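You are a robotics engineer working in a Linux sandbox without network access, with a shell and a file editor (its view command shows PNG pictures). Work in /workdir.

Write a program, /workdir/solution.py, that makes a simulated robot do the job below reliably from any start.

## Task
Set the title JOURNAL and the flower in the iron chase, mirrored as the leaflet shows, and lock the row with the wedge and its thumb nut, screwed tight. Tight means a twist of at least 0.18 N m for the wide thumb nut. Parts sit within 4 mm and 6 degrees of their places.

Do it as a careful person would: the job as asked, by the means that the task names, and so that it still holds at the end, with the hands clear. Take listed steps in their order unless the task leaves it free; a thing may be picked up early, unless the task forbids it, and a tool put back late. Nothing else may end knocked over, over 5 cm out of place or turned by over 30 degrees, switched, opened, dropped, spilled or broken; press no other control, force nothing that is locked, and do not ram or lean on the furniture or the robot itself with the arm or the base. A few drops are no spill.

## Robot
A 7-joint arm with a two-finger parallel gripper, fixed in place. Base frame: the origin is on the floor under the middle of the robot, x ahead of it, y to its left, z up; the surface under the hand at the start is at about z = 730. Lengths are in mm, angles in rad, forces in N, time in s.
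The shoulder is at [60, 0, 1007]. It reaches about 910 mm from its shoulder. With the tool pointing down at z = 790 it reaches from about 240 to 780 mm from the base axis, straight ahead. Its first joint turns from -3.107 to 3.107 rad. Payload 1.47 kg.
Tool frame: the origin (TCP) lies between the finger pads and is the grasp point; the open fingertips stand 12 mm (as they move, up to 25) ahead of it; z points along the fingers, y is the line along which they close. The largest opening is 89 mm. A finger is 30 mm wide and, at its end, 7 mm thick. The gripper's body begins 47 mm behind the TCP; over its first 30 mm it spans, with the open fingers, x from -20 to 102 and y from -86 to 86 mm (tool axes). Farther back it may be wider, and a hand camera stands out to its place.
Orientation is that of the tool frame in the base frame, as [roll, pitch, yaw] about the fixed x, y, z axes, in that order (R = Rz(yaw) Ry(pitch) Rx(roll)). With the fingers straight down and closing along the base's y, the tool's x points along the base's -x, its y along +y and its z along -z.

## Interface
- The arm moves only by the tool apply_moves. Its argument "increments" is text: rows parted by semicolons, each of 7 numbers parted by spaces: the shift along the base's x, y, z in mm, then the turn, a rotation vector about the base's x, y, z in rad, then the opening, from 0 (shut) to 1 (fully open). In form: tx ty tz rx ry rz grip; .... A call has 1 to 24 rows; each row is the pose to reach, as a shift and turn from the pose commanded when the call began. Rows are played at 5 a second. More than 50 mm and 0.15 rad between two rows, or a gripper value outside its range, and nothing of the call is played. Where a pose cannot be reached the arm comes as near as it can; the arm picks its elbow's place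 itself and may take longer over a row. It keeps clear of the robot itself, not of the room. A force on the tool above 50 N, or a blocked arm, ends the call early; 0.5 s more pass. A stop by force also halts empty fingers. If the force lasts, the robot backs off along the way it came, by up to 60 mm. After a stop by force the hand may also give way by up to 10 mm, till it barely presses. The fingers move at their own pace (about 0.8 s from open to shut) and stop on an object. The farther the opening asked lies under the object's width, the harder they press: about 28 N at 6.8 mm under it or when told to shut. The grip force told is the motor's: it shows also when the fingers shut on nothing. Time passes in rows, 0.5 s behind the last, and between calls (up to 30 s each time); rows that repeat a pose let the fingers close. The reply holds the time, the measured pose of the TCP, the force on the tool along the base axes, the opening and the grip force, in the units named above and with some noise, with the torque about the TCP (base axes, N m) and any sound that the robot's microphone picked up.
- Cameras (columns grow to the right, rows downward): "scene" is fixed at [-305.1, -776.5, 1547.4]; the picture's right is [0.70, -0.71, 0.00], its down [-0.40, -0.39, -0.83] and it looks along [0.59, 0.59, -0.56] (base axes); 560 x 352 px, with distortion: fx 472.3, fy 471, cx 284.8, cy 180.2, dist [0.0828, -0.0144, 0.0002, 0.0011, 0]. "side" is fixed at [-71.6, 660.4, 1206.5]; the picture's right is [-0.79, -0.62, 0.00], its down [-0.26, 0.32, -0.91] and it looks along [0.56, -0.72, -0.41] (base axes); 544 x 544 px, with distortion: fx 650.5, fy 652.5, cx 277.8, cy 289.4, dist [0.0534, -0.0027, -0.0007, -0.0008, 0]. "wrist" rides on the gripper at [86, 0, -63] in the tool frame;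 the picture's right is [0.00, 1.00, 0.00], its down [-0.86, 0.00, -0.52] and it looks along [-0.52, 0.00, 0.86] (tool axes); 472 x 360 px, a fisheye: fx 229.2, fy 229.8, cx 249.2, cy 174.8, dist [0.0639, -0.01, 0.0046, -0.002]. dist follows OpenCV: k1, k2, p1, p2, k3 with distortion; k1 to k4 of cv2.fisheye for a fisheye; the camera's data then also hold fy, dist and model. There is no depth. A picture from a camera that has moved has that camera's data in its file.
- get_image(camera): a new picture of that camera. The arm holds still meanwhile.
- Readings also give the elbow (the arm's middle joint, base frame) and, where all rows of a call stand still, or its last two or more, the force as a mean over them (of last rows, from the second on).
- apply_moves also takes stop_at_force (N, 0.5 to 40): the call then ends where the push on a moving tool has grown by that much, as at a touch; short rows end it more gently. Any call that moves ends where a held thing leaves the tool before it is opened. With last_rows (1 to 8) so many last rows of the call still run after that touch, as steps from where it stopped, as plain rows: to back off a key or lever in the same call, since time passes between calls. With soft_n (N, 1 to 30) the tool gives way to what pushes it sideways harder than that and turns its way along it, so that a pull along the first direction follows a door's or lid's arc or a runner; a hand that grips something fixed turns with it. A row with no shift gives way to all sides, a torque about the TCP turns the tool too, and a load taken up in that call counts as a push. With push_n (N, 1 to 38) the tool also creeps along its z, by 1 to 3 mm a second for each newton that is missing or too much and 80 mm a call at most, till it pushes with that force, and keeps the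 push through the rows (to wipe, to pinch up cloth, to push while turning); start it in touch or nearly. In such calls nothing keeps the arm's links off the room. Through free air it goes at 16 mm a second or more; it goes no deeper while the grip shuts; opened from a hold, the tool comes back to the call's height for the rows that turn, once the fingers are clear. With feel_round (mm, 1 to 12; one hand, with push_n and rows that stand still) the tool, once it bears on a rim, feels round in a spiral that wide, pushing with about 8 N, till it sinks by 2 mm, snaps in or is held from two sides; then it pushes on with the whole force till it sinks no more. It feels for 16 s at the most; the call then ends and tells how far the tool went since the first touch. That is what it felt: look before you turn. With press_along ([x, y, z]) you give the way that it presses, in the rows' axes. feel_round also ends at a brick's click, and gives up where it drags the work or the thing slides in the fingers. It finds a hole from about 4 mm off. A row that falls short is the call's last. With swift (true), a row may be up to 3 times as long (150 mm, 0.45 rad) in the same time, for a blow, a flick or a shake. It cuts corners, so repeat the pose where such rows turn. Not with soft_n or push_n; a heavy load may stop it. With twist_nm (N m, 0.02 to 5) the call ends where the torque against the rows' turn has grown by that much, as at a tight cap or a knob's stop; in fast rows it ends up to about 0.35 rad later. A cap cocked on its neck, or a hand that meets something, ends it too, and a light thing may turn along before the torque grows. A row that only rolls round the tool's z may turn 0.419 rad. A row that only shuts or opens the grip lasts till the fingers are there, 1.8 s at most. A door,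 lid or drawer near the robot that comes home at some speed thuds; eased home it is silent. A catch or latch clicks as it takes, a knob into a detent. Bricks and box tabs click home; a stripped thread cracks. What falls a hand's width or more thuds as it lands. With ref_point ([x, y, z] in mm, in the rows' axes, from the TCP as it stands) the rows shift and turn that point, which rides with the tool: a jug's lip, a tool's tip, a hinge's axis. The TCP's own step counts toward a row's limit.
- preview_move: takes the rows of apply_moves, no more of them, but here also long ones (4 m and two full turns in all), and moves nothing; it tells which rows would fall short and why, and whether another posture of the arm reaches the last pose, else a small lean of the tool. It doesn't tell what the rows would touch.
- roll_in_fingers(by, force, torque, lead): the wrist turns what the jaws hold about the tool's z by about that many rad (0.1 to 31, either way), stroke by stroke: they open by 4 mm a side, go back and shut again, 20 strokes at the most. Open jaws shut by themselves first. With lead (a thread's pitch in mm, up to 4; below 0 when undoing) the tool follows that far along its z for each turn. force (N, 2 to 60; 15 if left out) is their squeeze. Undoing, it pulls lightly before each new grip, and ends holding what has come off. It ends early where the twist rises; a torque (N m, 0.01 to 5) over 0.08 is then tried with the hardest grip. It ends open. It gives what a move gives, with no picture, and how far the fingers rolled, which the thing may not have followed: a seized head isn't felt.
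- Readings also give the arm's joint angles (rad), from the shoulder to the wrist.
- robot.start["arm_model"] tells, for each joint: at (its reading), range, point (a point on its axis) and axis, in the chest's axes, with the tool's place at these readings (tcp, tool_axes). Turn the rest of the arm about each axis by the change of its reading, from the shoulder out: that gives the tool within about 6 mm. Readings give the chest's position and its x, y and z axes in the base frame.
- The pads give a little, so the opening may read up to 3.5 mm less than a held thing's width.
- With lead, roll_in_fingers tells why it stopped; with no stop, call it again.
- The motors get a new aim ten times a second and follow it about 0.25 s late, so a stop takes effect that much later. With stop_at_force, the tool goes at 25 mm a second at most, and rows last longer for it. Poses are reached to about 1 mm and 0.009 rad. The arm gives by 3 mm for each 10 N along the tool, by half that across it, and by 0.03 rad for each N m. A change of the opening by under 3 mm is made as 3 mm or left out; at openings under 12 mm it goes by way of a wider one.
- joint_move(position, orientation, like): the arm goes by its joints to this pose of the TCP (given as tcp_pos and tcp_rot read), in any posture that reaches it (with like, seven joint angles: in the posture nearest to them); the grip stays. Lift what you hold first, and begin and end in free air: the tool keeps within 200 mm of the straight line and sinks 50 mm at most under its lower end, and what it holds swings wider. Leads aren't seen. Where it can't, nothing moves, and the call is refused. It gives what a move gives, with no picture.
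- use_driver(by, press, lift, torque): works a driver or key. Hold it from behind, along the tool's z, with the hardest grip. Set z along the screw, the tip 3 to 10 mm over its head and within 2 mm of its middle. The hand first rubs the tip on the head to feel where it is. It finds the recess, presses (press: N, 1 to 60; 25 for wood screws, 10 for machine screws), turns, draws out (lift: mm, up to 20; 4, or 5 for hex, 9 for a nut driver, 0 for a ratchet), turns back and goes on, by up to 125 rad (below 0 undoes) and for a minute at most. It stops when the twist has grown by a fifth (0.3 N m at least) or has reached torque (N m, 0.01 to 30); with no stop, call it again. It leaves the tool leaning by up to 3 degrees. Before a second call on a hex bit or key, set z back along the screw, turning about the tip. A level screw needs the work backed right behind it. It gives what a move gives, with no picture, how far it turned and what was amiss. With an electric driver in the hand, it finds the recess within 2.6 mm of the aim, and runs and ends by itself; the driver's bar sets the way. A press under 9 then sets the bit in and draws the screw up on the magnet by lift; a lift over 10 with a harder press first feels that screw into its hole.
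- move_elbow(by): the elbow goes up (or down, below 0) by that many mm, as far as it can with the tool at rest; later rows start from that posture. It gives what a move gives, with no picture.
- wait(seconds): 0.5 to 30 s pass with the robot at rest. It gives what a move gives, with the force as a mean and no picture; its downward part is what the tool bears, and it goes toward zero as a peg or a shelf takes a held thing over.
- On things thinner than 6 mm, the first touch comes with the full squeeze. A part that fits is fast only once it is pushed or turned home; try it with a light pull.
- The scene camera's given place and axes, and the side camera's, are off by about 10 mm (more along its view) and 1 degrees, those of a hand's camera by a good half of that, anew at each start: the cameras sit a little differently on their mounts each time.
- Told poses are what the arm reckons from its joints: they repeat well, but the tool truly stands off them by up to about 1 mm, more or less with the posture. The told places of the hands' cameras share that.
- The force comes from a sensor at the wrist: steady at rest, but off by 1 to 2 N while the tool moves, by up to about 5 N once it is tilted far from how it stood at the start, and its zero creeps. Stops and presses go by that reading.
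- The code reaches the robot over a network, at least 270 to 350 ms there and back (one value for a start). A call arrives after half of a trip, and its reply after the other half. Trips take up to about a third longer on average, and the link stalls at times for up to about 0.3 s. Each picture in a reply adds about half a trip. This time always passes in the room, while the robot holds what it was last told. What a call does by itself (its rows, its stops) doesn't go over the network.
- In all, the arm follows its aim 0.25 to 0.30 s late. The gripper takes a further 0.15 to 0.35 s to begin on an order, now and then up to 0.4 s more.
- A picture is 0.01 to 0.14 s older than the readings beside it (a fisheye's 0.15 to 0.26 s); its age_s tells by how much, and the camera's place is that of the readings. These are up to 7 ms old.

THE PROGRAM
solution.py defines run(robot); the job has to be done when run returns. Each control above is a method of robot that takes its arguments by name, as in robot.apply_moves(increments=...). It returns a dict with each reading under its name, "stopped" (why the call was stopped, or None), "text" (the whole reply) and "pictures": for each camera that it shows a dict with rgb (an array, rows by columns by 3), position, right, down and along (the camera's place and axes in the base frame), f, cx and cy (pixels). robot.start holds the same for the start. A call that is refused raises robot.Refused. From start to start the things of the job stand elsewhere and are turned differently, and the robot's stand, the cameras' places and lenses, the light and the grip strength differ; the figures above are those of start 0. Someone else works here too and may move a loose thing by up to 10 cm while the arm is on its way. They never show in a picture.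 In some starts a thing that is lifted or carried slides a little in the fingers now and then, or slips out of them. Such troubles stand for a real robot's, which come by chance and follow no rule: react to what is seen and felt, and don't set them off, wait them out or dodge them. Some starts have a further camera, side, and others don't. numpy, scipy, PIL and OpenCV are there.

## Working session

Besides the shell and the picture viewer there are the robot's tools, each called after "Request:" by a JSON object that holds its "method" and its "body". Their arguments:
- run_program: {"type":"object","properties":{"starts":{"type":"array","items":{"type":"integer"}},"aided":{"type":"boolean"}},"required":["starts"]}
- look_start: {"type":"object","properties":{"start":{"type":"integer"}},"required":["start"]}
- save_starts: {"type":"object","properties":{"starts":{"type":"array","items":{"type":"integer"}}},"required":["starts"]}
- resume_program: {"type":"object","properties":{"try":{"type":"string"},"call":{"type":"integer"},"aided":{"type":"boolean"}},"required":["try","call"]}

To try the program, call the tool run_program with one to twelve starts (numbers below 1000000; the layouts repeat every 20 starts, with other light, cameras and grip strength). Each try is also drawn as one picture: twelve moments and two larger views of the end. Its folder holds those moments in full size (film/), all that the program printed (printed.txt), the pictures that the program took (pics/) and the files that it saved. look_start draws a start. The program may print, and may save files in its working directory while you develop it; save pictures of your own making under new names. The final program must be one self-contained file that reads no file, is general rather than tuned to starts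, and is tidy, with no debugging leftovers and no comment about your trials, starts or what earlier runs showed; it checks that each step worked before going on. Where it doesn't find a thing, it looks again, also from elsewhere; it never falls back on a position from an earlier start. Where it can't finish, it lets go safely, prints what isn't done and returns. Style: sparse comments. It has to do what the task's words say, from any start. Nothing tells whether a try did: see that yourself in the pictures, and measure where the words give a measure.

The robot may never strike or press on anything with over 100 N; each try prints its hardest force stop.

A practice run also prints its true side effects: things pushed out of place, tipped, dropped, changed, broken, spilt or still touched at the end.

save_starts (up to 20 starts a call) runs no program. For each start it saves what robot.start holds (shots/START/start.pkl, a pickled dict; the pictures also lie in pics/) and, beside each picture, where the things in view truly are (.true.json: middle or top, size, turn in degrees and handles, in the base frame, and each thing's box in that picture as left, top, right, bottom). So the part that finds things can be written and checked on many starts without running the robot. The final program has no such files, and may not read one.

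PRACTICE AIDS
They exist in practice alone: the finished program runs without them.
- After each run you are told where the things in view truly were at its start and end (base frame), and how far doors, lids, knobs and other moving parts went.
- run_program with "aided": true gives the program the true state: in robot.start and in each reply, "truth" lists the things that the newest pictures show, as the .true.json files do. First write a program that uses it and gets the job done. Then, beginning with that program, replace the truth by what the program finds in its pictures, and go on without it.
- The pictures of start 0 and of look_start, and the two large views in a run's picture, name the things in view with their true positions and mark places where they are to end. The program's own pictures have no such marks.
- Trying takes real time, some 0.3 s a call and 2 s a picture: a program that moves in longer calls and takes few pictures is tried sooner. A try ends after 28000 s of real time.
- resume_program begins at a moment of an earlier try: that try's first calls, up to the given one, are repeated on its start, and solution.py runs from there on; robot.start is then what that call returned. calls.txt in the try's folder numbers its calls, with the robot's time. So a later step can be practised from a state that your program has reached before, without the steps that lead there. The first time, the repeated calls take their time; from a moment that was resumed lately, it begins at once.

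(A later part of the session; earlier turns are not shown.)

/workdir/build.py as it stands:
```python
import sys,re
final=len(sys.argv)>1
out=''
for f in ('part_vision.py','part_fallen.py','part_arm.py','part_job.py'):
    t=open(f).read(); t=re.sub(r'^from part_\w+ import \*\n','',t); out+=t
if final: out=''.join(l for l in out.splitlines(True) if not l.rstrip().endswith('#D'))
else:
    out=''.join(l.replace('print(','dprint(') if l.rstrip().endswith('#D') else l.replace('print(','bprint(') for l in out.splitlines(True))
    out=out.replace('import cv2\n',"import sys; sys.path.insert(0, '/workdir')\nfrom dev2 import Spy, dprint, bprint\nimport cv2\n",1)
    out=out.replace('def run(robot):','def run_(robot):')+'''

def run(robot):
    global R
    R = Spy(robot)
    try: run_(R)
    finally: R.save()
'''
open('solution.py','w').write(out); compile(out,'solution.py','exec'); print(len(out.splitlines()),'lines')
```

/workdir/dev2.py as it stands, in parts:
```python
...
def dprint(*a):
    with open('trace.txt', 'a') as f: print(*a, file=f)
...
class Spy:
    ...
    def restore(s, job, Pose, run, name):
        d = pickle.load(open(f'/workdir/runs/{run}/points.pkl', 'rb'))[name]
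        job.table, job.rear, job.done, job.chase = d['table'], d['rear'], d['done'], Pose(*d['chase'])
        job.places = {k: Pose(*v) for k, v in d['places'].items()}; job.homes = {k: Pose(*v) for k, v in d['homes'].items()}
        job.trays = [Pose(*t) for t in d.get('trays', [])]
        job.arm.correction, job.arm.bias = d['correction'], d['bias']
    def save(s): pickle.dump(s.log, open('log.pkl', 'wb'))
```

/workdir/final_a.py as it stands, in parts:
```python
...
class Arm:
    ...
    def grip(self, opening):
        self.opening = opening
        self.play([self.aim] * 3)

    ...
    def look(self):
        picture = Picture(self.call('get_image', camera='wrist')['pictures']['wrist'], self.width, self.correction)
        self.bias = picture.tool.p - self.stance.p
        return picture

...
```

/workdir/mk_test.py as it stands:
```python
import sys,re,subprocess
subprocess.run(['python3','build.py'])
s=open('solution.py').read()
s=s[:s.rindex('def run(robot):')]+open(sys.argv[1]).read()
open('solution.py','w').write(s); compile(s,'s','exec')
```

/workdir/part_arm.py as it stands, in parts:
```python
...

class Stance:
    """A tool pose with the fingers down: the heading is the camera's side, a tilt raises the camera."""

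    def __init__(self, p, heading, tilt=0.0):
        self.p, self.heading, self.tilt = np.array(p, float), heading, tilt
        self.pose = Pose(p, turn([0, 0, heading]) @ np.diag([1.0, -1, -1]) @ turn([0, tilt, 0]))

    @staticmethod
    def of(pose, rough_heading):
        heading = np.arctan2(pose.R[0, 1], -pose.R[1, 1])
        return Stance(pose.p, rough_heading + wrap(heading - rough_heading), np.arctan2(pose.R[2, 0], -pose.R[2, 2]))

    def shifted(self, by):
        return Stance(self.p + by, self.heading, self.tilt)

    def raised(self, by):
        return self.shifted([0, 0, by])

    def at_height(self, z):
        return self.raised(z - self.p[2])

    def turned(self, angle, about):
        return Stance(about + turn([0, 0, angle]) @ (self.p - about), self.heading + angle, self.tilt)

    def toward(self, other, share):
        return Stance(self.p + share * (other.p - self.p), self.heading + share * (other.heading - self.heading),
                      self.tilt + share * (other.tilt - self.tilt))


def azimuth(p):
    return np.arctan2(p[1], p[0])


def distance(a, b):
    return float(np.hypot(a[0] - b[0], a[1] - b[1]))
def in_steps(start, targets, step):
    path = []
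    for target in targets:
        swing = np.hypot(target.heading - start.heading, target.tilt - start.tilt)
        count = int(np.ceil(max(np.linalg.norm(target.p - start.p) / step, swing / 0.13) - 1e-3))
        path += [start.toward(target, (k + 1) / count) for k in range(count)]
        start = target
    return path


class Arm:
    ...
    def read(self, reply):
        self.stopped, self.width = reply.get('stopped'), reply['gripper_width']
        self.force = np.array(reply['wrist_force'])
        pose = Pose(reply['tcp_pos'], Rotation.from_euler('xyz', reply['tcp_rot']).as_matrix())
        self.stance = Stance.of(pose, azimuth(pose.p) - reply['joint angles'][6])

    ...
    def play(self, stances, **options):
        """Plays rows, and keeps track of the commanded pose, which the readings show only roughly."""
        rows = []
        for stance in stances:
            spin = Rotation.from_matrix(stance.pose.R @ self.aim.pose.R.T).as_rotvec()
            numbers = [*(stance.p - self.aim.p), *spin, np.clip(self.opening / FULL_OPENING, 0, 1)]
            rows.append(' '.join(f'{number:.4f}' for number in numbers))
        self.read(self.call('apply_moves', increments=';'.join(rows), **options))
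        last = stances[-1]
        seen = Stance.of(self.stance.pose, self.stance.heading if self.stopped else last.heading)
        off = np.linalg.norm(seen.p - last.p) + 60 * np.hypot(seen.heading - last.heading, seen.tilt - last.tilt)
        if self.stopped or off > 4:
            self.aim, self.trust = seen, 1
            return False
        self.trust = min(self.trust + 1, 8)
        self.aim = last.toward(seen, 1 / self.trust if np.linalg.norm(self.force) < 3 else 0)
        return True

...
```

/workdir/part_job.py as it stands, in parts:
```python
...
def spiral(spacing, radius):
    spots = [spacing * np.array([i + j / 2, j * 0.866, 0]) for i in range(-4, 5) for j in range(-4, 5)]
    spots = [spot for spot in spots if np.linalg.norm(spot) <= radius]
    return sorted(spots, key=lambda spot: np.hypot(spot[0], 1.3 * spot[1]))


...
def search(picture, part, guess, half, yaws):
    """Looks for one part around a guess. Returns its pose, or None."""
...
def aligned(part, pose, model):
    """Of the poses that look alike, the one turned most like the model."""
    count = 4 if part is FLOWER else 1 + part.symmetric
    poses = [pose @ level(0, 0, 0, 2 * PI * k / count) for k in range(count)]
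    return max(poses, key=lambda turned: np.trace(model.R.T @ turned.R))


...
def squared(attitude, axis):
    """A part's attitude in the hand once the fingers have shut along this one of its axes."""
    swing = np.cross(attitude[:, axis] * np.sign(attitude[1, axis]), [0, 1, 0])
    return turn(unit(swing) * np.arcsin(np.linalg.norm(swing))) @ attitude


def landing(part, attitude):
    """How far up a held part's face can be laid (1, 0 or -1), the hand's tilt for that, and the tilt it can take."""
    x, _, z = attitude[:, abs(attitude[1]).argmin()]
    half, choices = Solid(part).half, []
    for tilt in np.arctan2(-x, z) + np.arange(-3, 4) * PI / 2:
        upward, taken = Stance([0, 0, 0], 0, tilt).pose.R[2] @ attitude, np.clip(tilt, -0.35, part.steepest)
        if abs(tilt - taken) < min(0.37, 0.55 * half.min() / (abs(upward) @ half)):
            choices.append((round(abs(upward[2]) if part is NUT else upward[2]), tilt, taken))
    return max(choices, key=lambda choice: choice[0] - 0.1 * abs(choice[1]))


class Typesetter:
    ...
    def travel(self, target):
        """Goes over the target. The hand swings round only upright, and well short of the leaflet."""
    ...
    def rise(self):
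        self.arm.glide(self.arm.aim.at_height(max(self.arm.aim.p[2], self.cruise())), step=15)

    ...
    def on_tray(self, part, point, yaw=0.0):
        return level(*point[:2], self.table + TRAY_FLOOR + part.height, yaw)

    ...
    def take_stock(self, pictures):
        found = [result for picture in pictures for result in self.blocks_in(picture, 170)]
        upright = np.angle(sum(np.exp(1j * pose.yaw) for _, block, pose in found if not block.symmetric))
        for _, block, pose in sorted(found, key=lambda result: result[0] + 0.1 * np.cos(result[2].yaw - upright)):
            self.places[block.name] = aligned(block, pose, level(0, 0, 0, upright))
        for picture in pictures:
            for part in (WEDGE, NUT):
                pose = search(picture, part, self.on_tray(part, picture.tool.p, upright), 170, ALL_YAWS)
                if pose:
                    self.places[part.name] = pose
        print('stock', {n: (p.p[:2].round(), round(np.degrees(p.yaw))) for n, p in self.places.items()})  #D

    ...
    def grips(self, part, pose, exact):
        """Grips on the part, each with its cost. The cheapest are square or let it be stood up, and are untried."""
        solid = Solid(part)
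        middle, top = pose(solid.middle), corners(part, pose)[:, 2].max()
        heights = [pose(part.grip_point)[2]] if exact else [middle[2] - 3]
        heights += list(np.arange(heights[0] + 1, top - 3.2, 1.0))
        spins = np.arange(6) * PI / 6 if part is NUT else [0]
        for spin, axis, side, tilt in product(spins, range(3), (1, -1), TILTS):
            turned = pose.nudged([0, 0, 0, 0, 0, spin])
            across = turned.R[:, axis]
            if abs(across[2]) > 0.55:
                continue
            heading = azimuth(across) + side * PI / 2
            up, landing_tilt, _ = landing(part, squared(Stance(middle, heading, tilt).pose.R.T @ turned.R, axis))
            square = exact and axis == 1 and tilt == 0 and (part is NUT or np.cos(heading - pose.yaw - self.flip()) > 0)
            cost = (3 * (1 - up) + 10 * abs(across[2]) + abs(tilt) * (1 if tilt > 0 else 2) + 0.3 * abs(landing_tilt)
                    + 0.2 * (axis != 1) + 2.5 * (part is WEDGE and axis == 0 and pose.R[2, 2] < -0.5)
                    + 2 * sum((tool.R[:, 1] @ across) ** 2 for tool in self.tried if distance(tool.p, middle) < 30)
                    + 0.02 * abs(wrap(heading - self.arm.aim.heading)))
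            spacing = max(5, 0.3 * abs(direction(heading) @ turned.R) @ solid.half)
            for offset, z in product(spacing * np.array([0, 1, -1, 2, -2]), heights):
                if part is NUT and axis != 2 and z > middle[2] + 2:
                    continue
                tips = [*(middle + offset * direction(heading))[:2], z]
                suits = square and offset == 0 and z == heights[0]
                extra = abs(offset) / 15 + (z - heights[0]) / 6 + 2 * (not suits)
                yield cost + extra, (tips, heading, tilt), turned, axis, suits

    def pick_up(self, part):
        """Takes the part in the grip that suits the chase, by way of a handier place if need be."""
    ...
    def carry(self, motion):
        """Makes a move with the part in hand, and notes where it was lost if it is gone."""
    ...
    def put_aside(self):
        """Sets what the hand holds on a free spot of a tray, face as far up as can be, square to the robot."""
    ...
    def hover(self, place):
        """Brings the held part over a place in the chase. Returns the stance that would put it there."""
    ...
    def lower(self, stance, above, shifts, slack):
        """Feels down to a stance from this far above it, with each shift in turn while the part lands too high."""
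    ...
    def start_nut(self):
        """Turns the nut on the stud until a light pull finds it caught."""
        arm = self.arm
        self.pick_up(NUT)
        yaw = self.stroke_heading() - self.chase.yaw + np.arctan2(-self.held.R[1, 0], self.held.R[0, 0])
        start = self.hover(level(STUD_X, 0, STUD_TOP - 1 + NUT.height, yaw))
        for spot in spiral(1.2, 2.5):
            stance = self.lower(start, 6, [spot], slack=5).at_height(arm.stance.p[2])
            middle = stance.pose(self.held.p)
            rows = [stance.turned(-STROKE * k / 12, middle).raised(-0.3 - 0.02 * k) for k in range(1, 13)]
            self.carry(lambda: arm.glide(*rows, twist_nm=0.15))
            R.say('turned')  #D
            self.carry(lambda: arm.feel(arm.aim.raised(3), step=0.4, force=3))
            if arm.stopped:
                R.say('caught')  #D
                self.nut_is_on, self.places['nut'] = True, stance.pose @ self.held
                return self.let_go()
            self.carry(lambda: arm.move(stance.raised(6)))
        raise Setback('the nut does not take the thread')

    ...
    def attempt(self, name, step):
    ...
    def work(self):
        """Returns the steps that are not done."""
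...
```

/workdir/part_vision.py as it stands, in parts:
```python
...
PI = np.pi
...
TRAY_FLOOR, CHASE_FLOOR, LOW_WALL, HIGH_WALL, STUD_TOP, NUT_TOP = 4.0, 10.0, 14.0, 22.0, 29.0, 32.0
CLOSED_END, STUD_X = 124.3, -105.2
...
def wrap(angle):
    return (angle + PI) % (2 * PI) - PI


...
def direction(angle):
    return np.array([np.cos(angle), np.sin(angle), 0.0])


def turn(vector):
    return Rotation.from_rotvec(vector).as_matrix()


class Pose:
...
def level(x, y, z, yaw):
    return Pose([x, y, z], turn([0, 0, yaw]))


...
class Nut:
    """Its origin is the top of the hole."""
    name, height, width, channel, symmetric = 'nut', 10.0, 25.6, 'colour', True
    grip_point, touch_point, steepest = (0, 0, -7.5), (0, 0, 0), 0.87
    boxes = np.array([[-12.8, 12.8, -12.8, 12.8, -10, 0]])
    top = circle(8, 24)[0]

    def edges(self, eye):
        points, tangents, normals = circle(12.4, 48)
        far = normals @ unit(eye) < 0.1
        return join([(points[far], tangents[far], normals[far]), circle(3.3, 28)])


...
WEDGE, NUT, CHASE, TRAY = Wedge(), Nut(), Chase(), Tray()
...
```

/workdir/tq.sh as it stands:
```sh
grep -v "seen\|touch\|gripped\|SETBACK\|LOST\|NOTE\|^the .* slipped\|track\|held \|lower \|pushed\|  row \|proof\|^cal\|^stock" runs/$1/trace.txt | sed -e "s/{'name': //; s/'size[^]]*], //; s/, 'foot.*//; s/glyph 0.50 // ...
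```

Request:
{"method": "resume_program", "body": {"try": "043_start59", "call": 1053, "aided": true}}

```text
start 59: the program ran to its end; ended at 3109 s after 252 calls; force stops 1, the hardest at 50 N; side effects: none; picture: runs/044_start59/film.png
truly, at the start (base frame, mm): iron type chase middle [438.0, 54.0, 744.0], turned -23.0 degrees; letter j block middle [505.0, -360.0, 746.0], turned -95.0 degrees; letter o block middle [496.0, 253.0, 746.0], turned -92.0 degrees; letter u block middle [383.0, -226.0, 746.0], turned -96.0 degrees; letter r block middle [492.0, 369.0, 746.0], turned -90.0 degrees; letter n block middle [521.0, -245.0, 746.0], turned -94.0 degrees; letter a block middle [452.0, -235.0, 746.0], turned -95.0 degrees; letter l block middle [422.0, 366.0, 746.0], turned -92.0 degrees; flower ornament block middle [426.0, 250.0, 746.0], turned -86.0 degrees; dark wooden wedge middle [353.0, 323.0, 740.0], turned -88.0 degrees; wide thumb nut middle [369.0, -323.0, 739.0], turned -98.0 degrees; typesetting leaflet middle [710.0, -14.0, 863.0], turned -93.0 degrees; letter e block middle [494.0, 311.0, 746.0], turned -90.0 degrees; green type tray middle [424.0, 308.0, 734.0], turned -88.0 degrees
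truly, at the end (base frame, mm): iron type chase middle [438.0, 53.0, 744.0], turned -23.0 degrees; letter j block middle [544.0, 8.0, 752.0], turned -23.0 degrees; letter o block middle [525.0, 16.0, 752.0], turned -23.0 degrees; letter u block middle [504.0, 25.0, 752.0], turned -23.0 degrees; letter r block middle [484.0, 34.0, 752.0], turned -23.0 degrees; letter n block middle [462.0, 43.0, 752.0], turned -23.0 degrees; letter a block middle [438.0, 53.0, 752.0], turned -23.0 degrees; letter l block middle [417.0, 62.0, 752.0], turned -23.0 degrees; flower ornament block middle [396.0, 71.0, 752.0], turned -23.0 degrees; dark wooden wedge middle [353.0, 89.0, 746.0], turned -23.0 degrees; wide thumb nut middle [341.0, 94.0, 757.0], turned -59.0 degrees; typesetting leaflet middle [710.0, -14.0, 863.0], turned -93.0 degrees; letter e block middle [499.0, 298.0, 746.0], turned -87.0 degrees; green type tray middle [429.0, 293.0, 734.0], turned -85.0 degrees
wedge: the arm fell short
[]
```

```bash
cd /workdir; grep -v "track\|proof" runs/044_start59/trace.txt | cut -c1-200 | head -50
```

```text
== STEP wedge n 0
wedge: the arm fell short
2 SETBACK t 2426.6 p [424.6, 207.1, 831.0] [-2.518, -0.038, 1.683] F [1.3, 0.3, 0.7] T [-0.03, 0.11, 0.0] w 60.0 0.1 j7 -1.262  ['stops so far: 1, the hardest at 50 N']
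  fallen wedge 0.35 [479.21 207.52 768.24] glyph 0.50 up 0.93 [[407.0, 171.0, 742.0], 13] n 17
  seen wedge [404.82 179.66   4.18] [-0.17 -0.05 -0.18] [ 0.19 -0.1  -0.18] 0.009
  touch 0.1
  fallen wedge 0.79 [405.96 170.92 741.31] glyph 0.50 up 0.98 [[407.0, 171.0, 742.0], 13] n 96
  grip wedge axis 1 suits False [ 0.  0. -3.] heading -1.46 tilt 0.00 cost 2.27
99 gripped wedge t 2589.6 p [406.2, 171.5, 763.3] [-3.14, 0.0, -1.465] F [2.3, -1.7, -1.5] T [0.25, 0.35, -0.03] w 30.0 20.7 j7 2.238  ['mean force: [2.11, -1.55, -1.63]', 'stops so far: 1, the hardes
  aside wedge up 1 tilt 0.22 [425.08 246.03 761.63] heading 1.57 score 84
  seen wedge [424.33 239.89   4.22] [ 0.14  0.04 -0.22] [-0.15  0.14 -0.22] -0.004
  touch -1.7
  fallen wedge 0.82 [424.97 252.53 740.3 ] glyph 0.50 up 1.00 [[425.0, 251.0, 740.0], 0] n 126
  grip wedge axis 1 suits True [ 0.   0.  -0.5] heading -1.57 tilt 0.00 cost 0.00
129 gripped wedge t 2666.2 p [423.8, 252.0, 764.6] [-3.14, 0.002, -1.567] F [2.8, -1.7, -1.5] T [0.26, 0.4, -0.01] w 30.0 20.4 j7 1.712  ['mean force: [2.64, -1.92, -1.32]', 'stops so far: 1, the hard
  held wedge [ 0.    0.   -2.78] lean 0.002 share 0.55 n 133 0
  lower 0 left 2.6 [ 2.2 -1.5 -1.2]
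  wedge left 2.6 [ 2.2 -1.5 -1.2]
  wedge left -1.7 [ 0.2 -1.7  6.3]
  touch -0.4
  touch -0.4
== STEP nut n 152
  seen nut [ 367.87 -322.07    3.47] [-0.02  0.1   0.53] [0.   0.34 0.53] 0.000
  grip nut axis 1 suits True [ 0.   0.  -2.5] heading 1.57 tilt 0.00 cost 0.00
161 gripped nut t 2736.8 p [368.1, -323.3, 761.7] [-3.14, -0.002, 1.574] F [2.2, -1.4, -1.3] T [0.22, 0.37, -0.02] w 25.5 21.8 j7 -1.716  ['mean force: [2.44, -1.65, -1.35]', 'stops so far: 1, the har
  held nut [ 0.    0.   -0.95] lean 0.002 share 0.51 n 164 0
  lower 0 left 0.6 [ 4.  -0.5 -4.7]
168 turned t 2754.2 p [341.4, 95.0, 786.1] [-3.136, 0.003, 1.225] F [-0.4, -4.0, -0.8] T [0.27, 0.42, 0.01] w 25.5 19.8 j7 -0.541  ['stops so far: 1, the hardest at 50 N']
169 caught t 2755.6 p [341.4, 95.0, 786.1] [-3.138, 0.002, 1.227] F [1.3, -2.4, -2.1] T [0.26, 0.4, -0.04] w 25.5 20.9 j7 -0.539 stopped in row 3: the force on the tool changed by as much as was asked
177 nut felt t 2772.4 p [341.7, 95.5, 779.2] [-3.138, -0.005, 2.723] F [1.5, -5.4, 0.1] T [0.23, 0.43, -0.02] w 25.5 20.8 j7 -1.77  ['mean force: [1.74, -4.4, -0.61]', 'stops so far: 1, the hardest at
228 tight after 24 t 3061.8 p [341.3, 93.9, 778.8] [-3.14, 0.003, 2.426] F [2.9, -1.7, -1.8] T [0.27, 0.43, -0.02] w 39.5 0.1 j7 -1.276 the twist at the wrist rose to the torque asked for ['mean force
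230 tighter t 3071.7 p [340.9, 94.8, 779.4] [-3.136, 0.002, 1.222] F [3.1, -1.5, -1.5] T [0.26, 0.47, -0.02] w 40.0 0.1 j7 -0.183  ['mean force: [3.17, -1.55, -1.59]', 'stops so far: 1, the hardest at
  touch -0.5
  touch 0.1
== STEP last look n 243
{'name': 'wide thumb nut', 'centre': [341.0, 94.0, 757.0], 'size': [26.0, 26.0, 10.0], 'yaw': -59.0, 'tilt': 0, 'foot_top_z': [752.0, 762.0]}
```

```bash
cd /workdir; head -4 runs/044_start59/all.txt | cut -c1-300; ls runs/044_start59 runs/043_start59; wc -l runs/043_start59/calls.txt; sed -n '1,3p;627,633p;1050,1056p' runs/043_start59/calls.txt;  sed -n '1050,1056p' runs/044_start59/calls.txt; grep -n "" runs/044_start59/trace.txt | sed -n 4,14p | cut -c1-200
```

```text
1 apply_moves {} 2424.5 [425.4, 207.1, 830.9] [-2.494, 0.148, 1.126] F [0.7, -0.4, 0.5] T [0.03, 0.04, -0.04] w 60.0 0.1 [0.086, 0.464, 0.274, 1.885, 0.246, 1.37, -0.831] 
2 apply_moves {} 2426.6 [424.6, 207.1, 831.0] [-2.518, -0.038, 1.683] F [1.3, 0.3, 0.7] T [-0.03, 0.11, 0.0] w 60.0 0.1 [0.094, 0.504, 0.356, 1.82, 0.063, 1.426, -1.262] 
3 apply_moves {} 2427.7 [424.7, 207.1, 831.1] [-2.518, -0.038, 1.681] F [1.4, 0.2, 0.6] T [-0.02, 0.12, 0.0] w 60.0 0.1 [0.094, 0.504, 0.356, 1.82, 0.063, 1.426, -1.262] 
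4 apply_moves {} 2428.7 [424.7, 207.1, 831.1] [-2.518, -0.038, 1.681] F [1.3, 0.4, 0.5] T [-0.04, 0.12, 0.01] w 60.0 0.0 [0.094, 0.504, 0.356, 1.82, 0.063, 1.426, -1.262] 
runs/043_start59:
all.txt
calls.txt
film
film.png
log.pkl
pics
printed.txt
solution.py
trace.txt

runs/044_start59:
all.txt
calls.txt
film
film.png
log.pkl
pics
points.pkl
printed.txt
solution.py
trace.txt
1174 runs/043_start59/calls.txt
1 0.9 s apply_moves
2 2.2 s apply_moves
3 4.9 s joint_move
627 1442.8 s apply_moves
628 1444.8 s apply_moves
629 1446.3 s apply_moves
630 1448.3 s apply_moves
631 1449.6 s apply_moves
632 1449.9 s get_image
633 1451.9 s apply_moves
1050 2415.6 s apply_moves
1051 2416.0 s get_image
1052 2417.2 s apply_moves
1053 2422.9 s apply_moves
1054 2424.7 s apply_moves
1055 2425.1 s get_image
1056 2426.7 s apply_moves
1050 2413.6 s apply_moves
1051 2413.9 s get_image
1052 2415.2 s apply_moves
1053 2420.8 s apply_moves
1054 2424.5 s apply_moves
1055 2426.6 s apply_moves
1056 2427.7 s apply_moves
4:  fallen wedge 0.35 [479.21 207.52 768.24] glyph 0.50 up 0.93 [[407.0, 171.0, 742.0], 13] n 17
5:  seen wedge [404.82 179.66   4.18] [-0.17 -0.05 -0.18] [ 0.19 -0.1  -0.18] 0.009
6:  touch 0.1
7:  fallen wedge 0.79 [405.96 170.92 741.31] glyph 0.50 up 0.98 [[407.0, 171.0, 742.0], 13] n 96
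8:  grip wedge axis 1 suits False [ 0.  0. -3.] heading -1.46 tilt 0.00 cost 2.27
9:99 gripped wedge t 2589.6 p [406.2, 171.5, 763.3] [-3.14, 0.0, -1.465] F [2.3, -1.7, -1.5] T [0.25, 0.35, -0.03] w 30.0 20.7 j7 2.238  ['mean force: [2.11, -1.55, -1.63]', 'stops so far: 1, the hard
10:  aside wedge up 1 tilt 0.22 [425.08 246.03 761.63] heading 1.57 score 84
11:  seen wedge [424.33 239.89   4.22] [ 0.14  0.04 -0.22] [-0.15  0.14 -0.22] -0.004
12:  touch -1.7
13:  fallen wedge 0.82 [424.97 252.53 740.3 ] glyph 0.50 up 1.00 [[425.0, 251.0, 740.0], 0] n 126
14:  grip wedge axis 1 suits True [ 0.   0.  -0.5] heading -1.57 tilt 0.00 cost 0.00
```

```bash
cd /workdir; cat > t30.py <<'E'
import re,glob,numpy as np
from scipy.spatial.transform import Rotation as Ro
for f in sorted(glob.glob('runs/0[2-4]*/all.txt')):
    r=[]
    for l in open(f):
        if ' apply_moves {} ' not in l: continue
        m=re.search(r'\] \[([^\]]*)\] F',l); r.append(Ro.from_euler('xyz',eval(m.group(1))).as_matrix()[2,1])
    if len(r)<20: continue
    r=np.array(r); s=np.convolve(r,np.ones(8)/8,'valid')
    if abs(s).max()>0.006: print(f[5:16],'%.4f'%s[abs(s).argmax()],end=' | ')
E
python3 t30.py
```

```text
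027_start25 -0.0377 | 031_start42 0.0096 | 031_start46 -0.0118 | 031_start48 -0.0152 | 032_start59 -0.0067 | 033_start58 -0.0070 | 033_start60 0.0117 | 033_start62 -0.0112 | 036_start68 -0.0143 | 036_start73 -0.0065 | 037_start73 -0.0187 | 039_start73 -0.0388 | 040_start59 0.0065 | 041_start59 0.0080 | 042_start59 0.0061 | 043_start59 0.1272 | 044_start59 -0.3671 | 
```

```bash
cd /workdir; cp part_arm.py part_arm_v3.py
python3 - <<'E'
def sub(f,a,b):
    s=open(f).read(); assert s.count(a)==1,(f,a,s.count(a)); open(f,'w').write(s.replace(a,b))
s=open('part_arm.py').read()
a=s.index('class Stance:'); b=s.index('def azimuth')
s=s[:a]+'''class Stance:
    """A tool pose with the fingers down: the heading is the camera's side, a tilt raises the camera."""

    def __init__(self, p, heading, tilt=0.0, roll=0.0):
        self.p, self.heading, self.tilt = np.array(p, float), heading, tilt
        self.angles = np.array([heading, tilt, roll])
        self.pose = Pose(p, Rotation.from_euler('ZXY', [heading, PI + roll, tilt]).as_matrix())

    @staticmethod
    def of(pose, rough_heading):
        heading = rough_heading + wrap(np.arctan2(pose.R[0, 1], -pose.R[1, 1]) - rough_heading)
        return Stance(pose.p, heading, np.arctan2(pose.R[2, 0], -pose.R[2, 2]), -np.arcsin(pose.R[2, 1]))

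    def shifted(self, by):
        return Stance(self.p + by, *self.angles)

    def raised(self, by):
        return self.shifted([0, 0, by])

    def at_height(self, z):
        return self.raised(z - self.p[2])

    def turned(self, angle, about):
        return Stance(about + turn([0, 0, angle]) @ (self.p - about), *(self.angles + [angle, 0, 0]))

    def toward(self, other, share):
        return Stance(self.p + share * (other.p - self.p), *(self.angles + share * (other.angles - self.angles)))

    def gap_to(self, other):
        """The way and the turn between the two."""
        return np.linalg.norm(other.p - self.p), np.linalg.norm(other.angles - self.angles)


'''+s[b:]
open('part_arm.py','w').write(s)
sub('part_arm.py','''        swing = np.hypot(target.heading - start.heading, target.tilt - start.tilt)
        count = int(np.ceil(max(np.linalg.norm(target.p - start.p) / step, swing / 0.13) - 1e-3))
''','''        way, swing = start.gap_to(target)
        count = int(np.ceil(max(way / step, swing / 0.13) - 1e-3))
''')
sub('part_arm.py','''        off = np.linalg.norm(seen.p - last.p) + 60 * np.hypot(seen.heading - last.heading, seen.tilt - last.tilt)
        if self.stopped or off > 4:
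''','''        way, swing = last.gap_to(seen)
        if self.stopped or way + 60 * swing > 4:
''')
E
python3 - <<'E'
import sys; sys.path.insert(0,'/workdir')
from part_arm import *
import part_arm_v3 as o
s=Stance([1,2,3],2.0,0.4); print(abs(s.pose.R-o.Stance([1,2,3],2.0,0.4).pose.R).max())
s=Stance([1,2,3],4.0,-0.4,0.2); print(Stance.of(s.pose,3.5).angles)
import timeit; print(timeit.timeit(lambda:Stance([1,2,3],2.0,0.4),number=2000)/2000, timeit.timeit(lambda:o.Stance([1,2,3],2.0,0.4),number=2000)/2000)
E
grep -n "Stance(.*\.heading" part_job.py | cut -c1-170
python3 - <<'E'
import re,numpy as np
from scipy.spatial.transform import Rotation as Ro
prev=0
for l in open('/workdir/runs/043_start59/all.txt'):
    m=re.search(r'\] \[([^\]]*)\] F',l); r=Ro.from_euler('xyz',eval(m.group(1))).as_matrix()[2,1]
    if abs(r-prev)>0.012: print('%.3f'%r,l[:150],l[l.rindex(']'):][:150].strip())
    prev=r
E
```

```text
1.6653345369377348e-16
[ 4.  -0.4  0.2]
9.97691199881956e-06 1.1812688000645722e-05
106:            between = [Stance(stance.p, stance.heading) for stance in between]
119:        arm.glide(Stance([min(arm.aim.p[0], 430), arm.aim.p[1], self.table + 350], arm.aim.heading), step=30)
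600:        back = Stance(arm.stance.p - 4 * chase.R[:, 0], home.heading)
0.127 1 apply_moves {} 1448.3 [425.9, 194.1, 830.8] [3.014, -0.002, 1.64] F [1.5, -0.9, -1.8] T [0.15, 0.2, 0.01] w 59.5 0.1 [-0.03, -0.017, 0.532, 2.536, - ]
0.114 23 apply_moves {} 1498.6 [429.9, 274.3, 811.8] [3.012, 0.489, -1.726] F [-0.8, -1.7, -0.9] T [0.27, -0.09, -0.09] w 41.5 0.0 [-0.663, 0.414, 1.154, 2. ]
0.040 30 apply_moves {} 1518.0 [424.8, 225.9, 819.8] [3.068, -1.0, 1.525] F [-2.5, -1.7, -0.6] T [0.2, -0.19, -0.31] w 30.8 21.0 [-1.333, 1.288, 1.183, 2.62 ]
0.023 36 apply_moves {} 1535.3 [425.6, 278.2, 822.9] [3.119, 0.004, -0.281] F [1.2, -0.7, -1.8] T [0.12, 0.18, -0.01] w 59.5 0.0 [-0.332, 0.368, 1.009, 2.22 ]
```

```bash
cd /workdir; cat > wtest.py <<'E'
def run(robot):
    global R
    R = Spy(robot); job = Typesetter(R); arm = job.arm
    R.restore(job, Pose, '040_start59', 'nut'); rng = np.random.default_rng(8)
    job.trays = [level(426, 306, job.table, 0.05), level(444, -291, job.table, -0.15)]
    globals()['bprint'] = dprint
    def drop(k):
        p = [rng.uniform(345, 365), -185 + rng.normal(0, 8)]
        st = Stance([*p[:2], job.table + rng.uniform(82, 100)], rng.uniform(1.5, 3.2), rng.uniform(-0.3, 0.5))
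        job.carry(lambda: job.travel(st)); arm.grip(arm.width + 15); job.carry(lambda: arm.grip(0))
    try:
        for k in range(12):
            ok = job.attempt('x', lambda: job.pick_up(NUT)); arm.look()
            dprint('== RESULT', k, ok, R.th['nut']['tilt'], R.th['chase']['centre'], R.th['tray']['centre'])
            if not ok or R.th['nut']['tilt'] > 150 and k > 5: break
            try: drop(k)
            except Setback as e: dprint(e)
            job.rise()
        if job.holding: job.attempt('x', job.put_aside)
        print(job.work()); dprint(R.th['nut'])
    finally: R.save()
E
python3 mk_test.py wtest.py
```

```text
1538 lines
```

Request:
{"method": "resume_program", "body": {"try": "040_start59", "call": 330, "aided": true}}

```text
start 59: the program ran to its end; ended at 4621 s after 948 calls; force stops 0; side effects: none; picture: runs/045_start59/film.png
truly, at the start (base frame, mm): iron type chase middle [438.0, 54.0, 744.0], turned -23.0 degrees; letter j block middle [505.0, -360.0, 746.0], turned -95.0 degrees; letter o block middle [496.0, 253.0, 746.0], turned -92.0 degrees; letter u block middle [383.0, -226.0, 746.0], turned -96.0 degrees; letter r block middle [492.0, 369.0, 746.0], turned -90.0 degrees; letter n block middle [521.0, -245.0, 746.0], turned -94.0 degrees; letter a block middle [452.0, -235.0, 746.0], turned -95.0 degrees; letter l block middle [422.0, 366.0, 746.0], turned -92.0 degrees; flower ornament block middle [426.0, 250.0, 746.0], turned -86.0 degrees; dark wooden wedge middle [353.0, 323.0, 740.0], turned -88.0 degrees; wide thumb nut middle [369.0, -323.0, 739.0], turned -98.0 degrees; typesetting leaflet middle [710.0, -14.0, 863.0], turned -93.0 degrees; letter e block middle [494.0,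 311.0, 746.0], turned -90.0 degrees; green type tray middle [424.0, 308.0, 734.0], turned -88.0 degrees
truly, at the end (base frame, mm): iron type chase middle [438.0, 54.0, 744.0], turned -23.0 degrees; letter j block middle [545.0, 8.0, 752.0], turned -23.0 degrees; letter o block middle [526.0, 16.0, 752.0], turned -23.0 degrees; letter u block middle [504.0, 25.0, 752.0], turned -23.0 degrees; letter r block middle [484.0, 34.0, 752.0], turned -23.0 degrees; letter n block middle [462.0, 43.0, 752.0], turned -23.0 degrees; letter a block middle [439.0, 54.0, 752.0], turned -23.0 degrees; letter l block middle [418.0, 63.0, 752.0], turned -23.0 degrees; flower ornament block middle [396.0, 72.0, 752.0], turned -23.0 degrees; dark wooden wedge middle [353.0, 90.0, 746.0], turned -24.0 degrees; wide thumb nut middle [342.0, 95.0, 757.0], turned -131.0 degrees; green type tray middle [424.0, 308.0, 734.0], turned -88.0 degrees; letter e block middle [494.0, 311.0, 746.0], turned -90.0 degrees
['nut', 'last look']
```

```bash
cd /workdir; sh tq.sh 045_start59 | head -90; python3 t30.py | tr '|' '\n' | tail -2
```

```text
  grip nut axis 1 suits True [ 0.   0.  -2.5] heading -1.57 tilt 0.00 cost 0.00
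== RESULT 0 True 0 [438.0, 54.0, 744.0] [444.0, -293.0, 734.0]
'wide thumb nut', 'centre': [350.0, -193.0, 742.0], 'yaw': 144.0, 'tilt': 15
  grip nut axis 1 suits True [ 0.   0.  -2.5] heading -1.57 tilt 0.00 cost 0.00
x: the fingers missed the nut
  grip nut axis 1 suits False [0.  0.  1.5] heading 3.14 tilt 0.00 cost 2.70
  aside nut up 1 tilt 0.00 [ 381.15 -224.94  766.03] heading -1.57 score 67
  grip nut axis 1 suits True [ 0.   0.  -2.5] heading 1.57 tilt 0.00 cost 0.00
== RESULT 1 True 0 [438.0, 54.0, 744.0] [444.0, -293.0, 734.0]
'wide thumb nut', 'centre': [354.0, -193.0, 742.0], 'yaw': -124.0, 'tilt': 12
  grip nut axis 1 suits True [ 0.   0.  -2.5] heading -1.47 tilt 0.00 cost 0.00
x: the fingers missed the nut
  grip nut axis 1 suits False [0.  0.  1.5] heading -3.04 tilt 0.00 cost 2.70
  aside nut up 1 tilt 0.00 [ 381.15 -224.95  766.16] heading -1.57 score 67
  grip nut axis 1 suits True [ 0.   0.  -2.5] heading -1.57 tilt 0.00 cost 0.00
'wide thumb nut', 'centre': [382.0, -225.0, 739.0], 'yaw': -45.0, 'tilt': 0
x: the nut slipped from the fingers
  grip nut axis 1 suits True [ 0.   0.  -2.5] heading 3.15 tilt 0.00 cost 0.03
== RESULT 2 True 0 [438.0, 54.0, 744.0] [444.0, -292.0, 734.0]
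'wide thumb nut', 'centre': [353.0, -144.0, 735.0], 'yaw': 105.0, 'tilt': 180
  grip nut axis 1 suits True [ 0.   0.  -2.5] heading 1.57 tilt 0.00 cost 0.00
== RESULT 3 True 180 [438.0, 54.0, 744.0] [444.0, -292.0, 734.0]
'wide thumb nut', 'centre': [347.0, -179.0, 744.0], 'yaw': 162.0, 'tilt': 180
  grip nut axis 1 suits True [ 0.   0.  -2.5] heading 1.57 tilt 0.00 cost 0.00
== RESULT 4 True 180 [438.0, 54.0, 744.0] [444.0, -292.0, 734.0]
'wide thumb nut', 'centre': [365.0, -192.0, 742.0], 'yaw': -166.0, 'tilt': 168
  grip nut axis 1 suits True [ 0.   0.  -2.5] heading -1.16 tilt 0.00 cost 0.00
== RESULT 5 True 168 [438.0, 54.0, 744.0] [444.0, -292.0, 734.0]
'wide thumb nut', 'centre': [350.0, -191.0, 742.0], 'yaw': 42.0, 'tilt': 165
  grip nut axis 1 suits True [ 0.   0.  -2.5] heading -4.71 tilt 0.00 cost 0.00
x: the fingers missed the nut
  grip nut axis 1 suits False [0.  0.  1.5] heading -0.00 tilt 0.00 cost 2.70
x: the fingers missed the nut
  grip nut axis 1 suits False [ 0.  -5.  -2.5] heading 1.57 tilt 0.00 cost 2.33
  aside nut up 1 tilt 0.00 [ 381.15 -230.35  761.71] heading 1.57 score 68
  grip nut axis 1 suits True [ 0.   0.  -2.5] heading -3.14 tilt 0.00 cost 0.03
== RESULT 6 True 180 [438.0, 54.0, 744.0] [444.0, -292.0, 734.0]
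  aside nut up 1 tilt 0.00 [ 381.15 -224.76  762.02] heading -1.57 score 67
== STEP nut n 286
  grip nut axis 1 suits True [ 0.   0.  -2.5] heading -1.57 tilt 0.00 cost 0.00
308 turned t 1475.3 p [341.1, 94.8, 786.3] [3.142, 0.003, 1.23] F [1.4, -0.6, -2.2] T [0.09, 0.22, -0.01] w 25.2 20.6 j7 -0.965  
nut: the nut met nothing where the chase was
  aside nut up 1 tilt 0.00 [425.08 250.26 761.64] heading 1.57 score 65
  grip nut axis 1 suits True [ 0.   0.  -2.5] heading 1.57 tilt 0.00 cost 0.00
340 turned t 1556.5 p [340.3, 94.4, 785.3] [3.138, 0.007, 1.222] F [0.8, -0.7, -2.2] T [0.11, 0.12, -0.01] w 25.2 21.1 j7 -0.935  
346 turned t 1572.6 p [340.4, 95.2, 780.7] [3.14, 0.0, 1.22] F [3.2, -3.3, -2.0] T [0.06, 0.15, -0.02] w 25.2 20.9 j7 -0.929  
347 caught t 1575.4 p [340.2, 95.3, 783.8] [-3.142, 0.0, 1.225] F [1.3, -1.2, -2.1] T [0.11, 0.16, -0.01] w 25.2 21.1 j7 -0.939 stopped in row 9: the 
355 nut felt t 1592.8 p [340.8, 95.4, 779.3] [3.14, 0.0, 2.721] F [0.7, -0.9, -0.8] T [0.1, 0.17, 0.0] w 25.5 20.7 j7 -2.37  ['mean force: [0.79, -0.8
nut: the nut does not come tight
430 nut felt t 1973.8 p [341.6, 95.4, 779.9] [3.141, 0.002, 2.724] F [2.2, -2.2, -1.2] T [0.25, 0.36, -0.02] w 25.5 21.5 j7 -2.353  ['mean force: [2.1
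nut: the nut does not come tight
505 nut felt t 2353.1 p [341.2, 94.9, 780.9] [-3.14, -0.002, 2.721] F [3.0, -1.4, -1.9] T [0.23, 0.44, -0.02] w 26.0 21.3 j7 -2.351  ['mean force: [2.
nut: the nut does not come tight
580 nut felt t 2731.2 p [341.0, 94.7, 779.7] [-3.14, 0.0, 2.726] F [3.0, -1.6, -1.0] T [0.27, 0.43, -0.02] w 25.2 21.1 j7 -2.354  ['mean force: [2.76,
nut: the nut does not come tight
655 nut felt t 3110.7 p [340.2, 95.0, 778.6] [3.138, -0.003, 2.724] F [3.2, -1.9, -1.2] T [0.29, 0.48, -0.02] w 25.5 20.6 j7 -2.365  ['mean force: [3.
nut: the nut does not come tight
730 nut felt t 3495.0 p [341.3, 95.2, 779.3] [3.141, 0.005, 2.728] F [3.5, -1.8, -0.3] T [0.3, 0.52, -0.01] w 25.5 21.0 j7 -2.351  ['mean force: [3.67
nut: the nut does not come tight
805 nut felt t 3875.9 p [340.2, 95.3, 779.5] [3.138, -0.002, 2.726] F [5.6, -1.9, -0.5] T [0.31, 0.83, -0.01] w 26.0 21.1 j7 -2.361  ['mean force: [5.
nut: the nut does not come tight
880 nut felt t 4254.9 p [340.4, 94.8, 779.2] [3.134, 0.005, 2.726] F [5.2, -1.6, -0.1] T [0.25, 0.82, -0.01] w 26.0 21.4 j7 -2.358  ['mean force: [5.1
nut: the nut does not come tight
'wide thumb nut', 'centre': [342.0, 95.0, 757.0], 'yaw': -131.0, 'tilt': 180
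 044_start59 -0.3671 
 
```

```bash
cd /workdir; python3 - <<'E'
import re,glob,numpy as np
lefts=[];trav=[];blk=[];wd=[]
for f in sorted(glob.glob('runs/0[2-4]*/trace.txt')):
    part=None;z=None
    for l in open(f):
        m=re.match(r'  held (\w+)',l)
        if m: part=m.group(1)
        m=re.match(r'  lower (\d) left (\S+)',l)
        if m: (lefts if part=='nut' else wd if part=='wedge' else blk).append((float(m.group(2)),f[5:16]))
        m=re.match(r'\d+ (turned|caught) t \S+ p \[\S+ \S+ (\S+)\]',l)
        if m:
            if m.group(1)=='turned': z=float(m.group(2))
            else: trav.append((round(float(m.group(2))-z,1),f[5:16]))
for v in (lefts,trav,blk,wd):
    v.sort(); print(len(v),v[:7],v[len(v)//2],v[-5:])
E
grep -A3 "held nut" runs/045_start59/trace.txt | cut -c1-120; grep "lower" runs/045_start59/trace.txt
```

```text
55 [(-4.2, '045_start59'), (-0.9, '033_start55'), (-0.7, '032_start54'), (-0.7, '036_start67'), (-0.5, '021_start14'), (-0.5, '023_start17'), (-0.5, '031_start46')] (-0.1, '028_start27') [(0.5, '032_start53'), (0.6, '021_start4/'), (0.6, '044_start59'), (1.2, '033_start60'), (3.4, '036_start71')]
53 [(-0.1, '033_start60'), (0.0, '021_start11'), (0.0, '021_start14'), (0.0, '021_start15'), (0.0, '021_start4/'), (0.0, '022_start12'), (0.0, '023_start1/')] (0.0, '032_start57') [(0.0, '044_start59'), (0.1, '023_start18'), (0.1, '032_start54'), (0.1, '032_start56'), (3.1, '045_start59')]
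436 [(-3.0, '023_start18'), (-1.9, '033_start59'), (-1.7, '021_start14'), (-1.6, '023_start13'), (-1.4, '033_start62'), (-1.3, '032_start58'), (-1.2, '023_start8/')] (-0.0, '023_start17') [(2.4, '036_start68'), (2.9, '036_start67'), (3.0, '033_start55'), (11.6, '036_start65'), (12.5, '036_start65')]
115 [(-3.3, '021_start4/'), (-2.9, '021_start15'), (-2.8, '021_start11'), (-2.5, '021_start14'), (-1.1, '039_start73'), (-0.4, '032_start58'), (-0.4, '033_start60')] (3.7, '034_start55') [(19.1, '036_start65'), (19.3, '034_start55'), (19.3, '034_start55'), (19.5, '034_start55'), (19.5, '039_start73')]
  held nut [ 0.   -0.   -0.27] lean 0.001 share 0.54 n 304 179
  track [-0.14 -1.27 -1.26] 0.0005 0.92
  lower 0 left 0.0 [ 0.6 -0.5 -1.2]
308 turned t 1475.3 p [341.1, 94.8, 786.3] [3.142, 0.003, 1.23] F [1.4, -0.6, -2.2] T [0.09, 0.22, -0.01] w 25.2 20.6 j7
--
  held nut [-0.   -0.   -0.45] lean 0.006 share 0.44 n 336 179
  track [-0.1   0.2  -0.12] 0.0007 0.96
  lower 0 left 0.4 [ 1.  -0.6 -2.3]
340 turned t 1556.5 p [340.3, 94.4, 785.3] [3.138, 0.007, 1.222] F [0.8, -0.7, -2.2] T [0.11, 0.12, -0.01] w 25.2 21.1 j
  lower 0 left 0.0 [ 0.6 -0.5 -1.2]
  lower 0 left 0.4 [ 1.  -0.6 -2.3]
  lower 0 left -4.2 [ 1.9 -0.9 -1.5]
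```

```bash
cd /workdir
python3 - <<'E'
def sub(f,a,b):
    s=open(f).read(); assert s.count(a)==1,(f,a,s.count(a)); open(f,'w').write(s.replace(a,b))
sub('part_vision.py','''    """Its origin is the top of the hole."""
''','''    """Its origin is the top of the hole. Its sides look alike, but it takes the thread only one way up."""
''')
sub('part_vision.py','''(0, 0, -7.5), (0, 0, 0), 0.87
''','''(0, 0, -7.5), (0, 0, 0), 1.0
    turned_over = Pose([0, 0, -height], turn([PI, 0, 0]))
''')
sub('part_job.py',"round(abs(upward[2]) if part is NUT else upward[2])","round(upward[2])")
sub('part_job.py','''            if pose:
                self.places[part.name] = aligned(part, pose, known)''','''            if pose and part is NUT and pose.R[:, 2] @ known.R[:, 2] < -0.5:
                pose, exact = pose @ NUT.turned_over, False
            if pose:
                self.places[part.name] = aligned(part, pose, known)''')
sub('part_job.py','''            up, landing_tilt, _ = landing(part, squared(Stance(middle, heading, tilt).pose.R.T @ turned.R, axis))
''','''            hand = Stance(middle, heading, tilt).pose.R
            up, landing_tilt, _ = landing(part, squared(hand.T @ turned.R, axis))
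''')
sub('part_job.py',"np.array([0, 1, -1, 2, -2])","np.array([0, 1, -1, 1.5, -1.5, 2, -2])")
sub('part_job.py',"tips = [*(middle + offset * direction(heading))[:2], z]","tips = [*middle[:2], z] + offset * hand[:, 0]")
sub('part_job.py','''        start = self.hover(level(STUD_X, 0, STUD_TOP - 1 + NUT.height, yaw))
        for spot in spiral(1.2, 2.5):
            stance = self.lower(start, 6, [spot], slack=5).at_height(arm.stance.p[2])
''','''        place = level(STUD_X, 0, STUD_TOP - 1 + NUT.height, yaw)
        start = self.hover(place)
        # Until the thread takes, the nut counts as being upside down.
        self.held = self.held @ NUT.turned_over
        for spot in spiral(1.2, 2.5):
            stance = self.lower(start, 6, [spot], slack=5).at_height(arm.stance.p[2])
            if stance.p[2] < start.p[2] - 3:
                break
''')
sub('part_job.py',"True, stance.pose @ self.held\n","True, self.chase @ place\n")
E
grep -n "def hover" -A6 part_job.py | head -3; grep -n "def carry" -A14 part_job.py | head -0
cat > wtest.py <<'E'
def run(robot):
    global R
    R = Spy(robot); job = Typesetter(R); arm = job.arm
    R.restore(job, Pose, '040_start59', 'nut'); rng = np.random.default_rng(8)
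    job.trays = [level(426, 306, job.table, 0.05), level(444, -291, job.table, -0.15)]
    globals()['bprint'] = dprint
    job.places['nut'] = job.on_tray(NUT, [381, -225]); arm.look()
    try:
        for k in range(5):
            if R.th['nut']['tilt'] > 150 and k > 3: break
            job.places['nut'] = job.on_tray(NUT, job.places['nut'].p) @ NUT.turned_over; t0 = R.th['nut']['tilt']
            job.attempt('x', lambda: (job.pick_up(NUT), job.put_aside())); arm.look()
            dprint('== RESULT', k, t0, R.th['nut']['tilt'])
            if R.n > 500: break
        print(job.work()); dprint(R.th['nut'])
    finally: R.save()
E
python3 mk_test.py wtest.py; grep -n "STEP nut" runs/045_start59/trace.txt; sed -n 612,618p runs/045_start59/calls.txt
```

```text
526:    def hover(self, place):
527-        """Brings the held part over a place in the chase. Returns the stance that would put it there."""
528-        arm, part, unmoved = self.arm, self.holding, False
1547 lines
101:== STEP nut n 286
612 1405.5 s apply_moves
613 1411.0 s apply_moves
614 1414.2 s apply_moves
615 1416.3 s apply_moves
616 1417.7 s apply_moves
617 1423.4 s apply_moves
618 1425.0 s apply_moves
```

```bash
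cd /workdir; sed -i "s/    job.places\['nut'\] = job.on_tray(NUT, \[381, -225\]); arm.look()/    job.inspect(NUT, job.places['nut'])/" wtest.py; python3 mk_test.py wtest.py
```

```text
1547 lines
```

Request:
{"method": "resume_program", "body": {"try": "040_start59", "call": 330, "aided": true}}

```text
start 59: the program ran to its end; ended at 2314 s after 550 calls; force stops 0; side effects: none; picture: runs/046_start59/film.png
truly, at the start (base frame, mm): iron type chase middle [438.0, 54.0, 744.0], turned -23.0 degrees; letter j block middle [505.0, -360.0, 746.0], turned -95.0 degrees; letter o block middle [496.0, 253.0, 746.0], turned -92.0 degrees; letter u block middle [383.0, -226.0, 746.0], turned -96.0 degrees; letter r block middle [492.0, 369.0, 746.0], turned -90.0 degrees; letter n block middle [521.0, -245.0, 746.0], turned -94.0 degrees; letter a block middle [452.0, -235.0, 746.0], turned -95.0 degrees; letter l block middle [422.0, 366.0, 746.0], turned -92.0 degrees; flower ornament block middle [426.0, 250.0, 746.0], turned -86.0 degrees; dark wooden wedge middle [353.0, 323.0, 740.0], turned -88.0 degrees; wide thumb nut middle [369.0, -323.0, 739.0], turned -98.0 degrees; typesetting leaflet middle [710.0, -14.0, 863.0], turned -93.0 degrees; letter e block middle [494.0, 311.0, 746.0], turned -90.0 degrees; green type tray middle [424.0, 308.0, 734.0], turned -88.0 degrees
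truly, at the end (base frame, mm): iron type chase middle [438.0, 53.0, 744.0], turned -23.0 degrees; letter j block middle [544.0, 8.0, 752.0], turned -23.0 degrees; letter o block middle [525.0, 16.0, 752.0], turned -23.0 degrees; letter u block middle [504.0, 25.0, 752.0], turned -23.0 degrees; letter r block middle [484.0, 34.0, 752.0], turned -23.0 degrees; letter n block middle [462.0, 42.0, 752.0], turned -23.0 degrees; letter a block middle [438.0, 53.0, 752.0], turned -23.0 degrees; letter l block middle [417.0, 62.0, 752.0], turned -23.0 degrees; flower ornament block middle [395.0, 70.0, 752.0], turned -23.0 degrees; dark wooden wedge middle [352.0, 89.0, 746.0], turned -23.0 degrees; wide thumb nut middle [341.0, 94.0, 757.0], turned 67.0 degrees; typesetting leaflet middle [710.0, -14.0, 863.0], turned -93.0 degrees; letter e block middle [494.0, 311.0, 746.0], turned -90.0 degrees; green type tray middle [424.0, 308.0, 734.0], turned -88.0 degrees
[]
```

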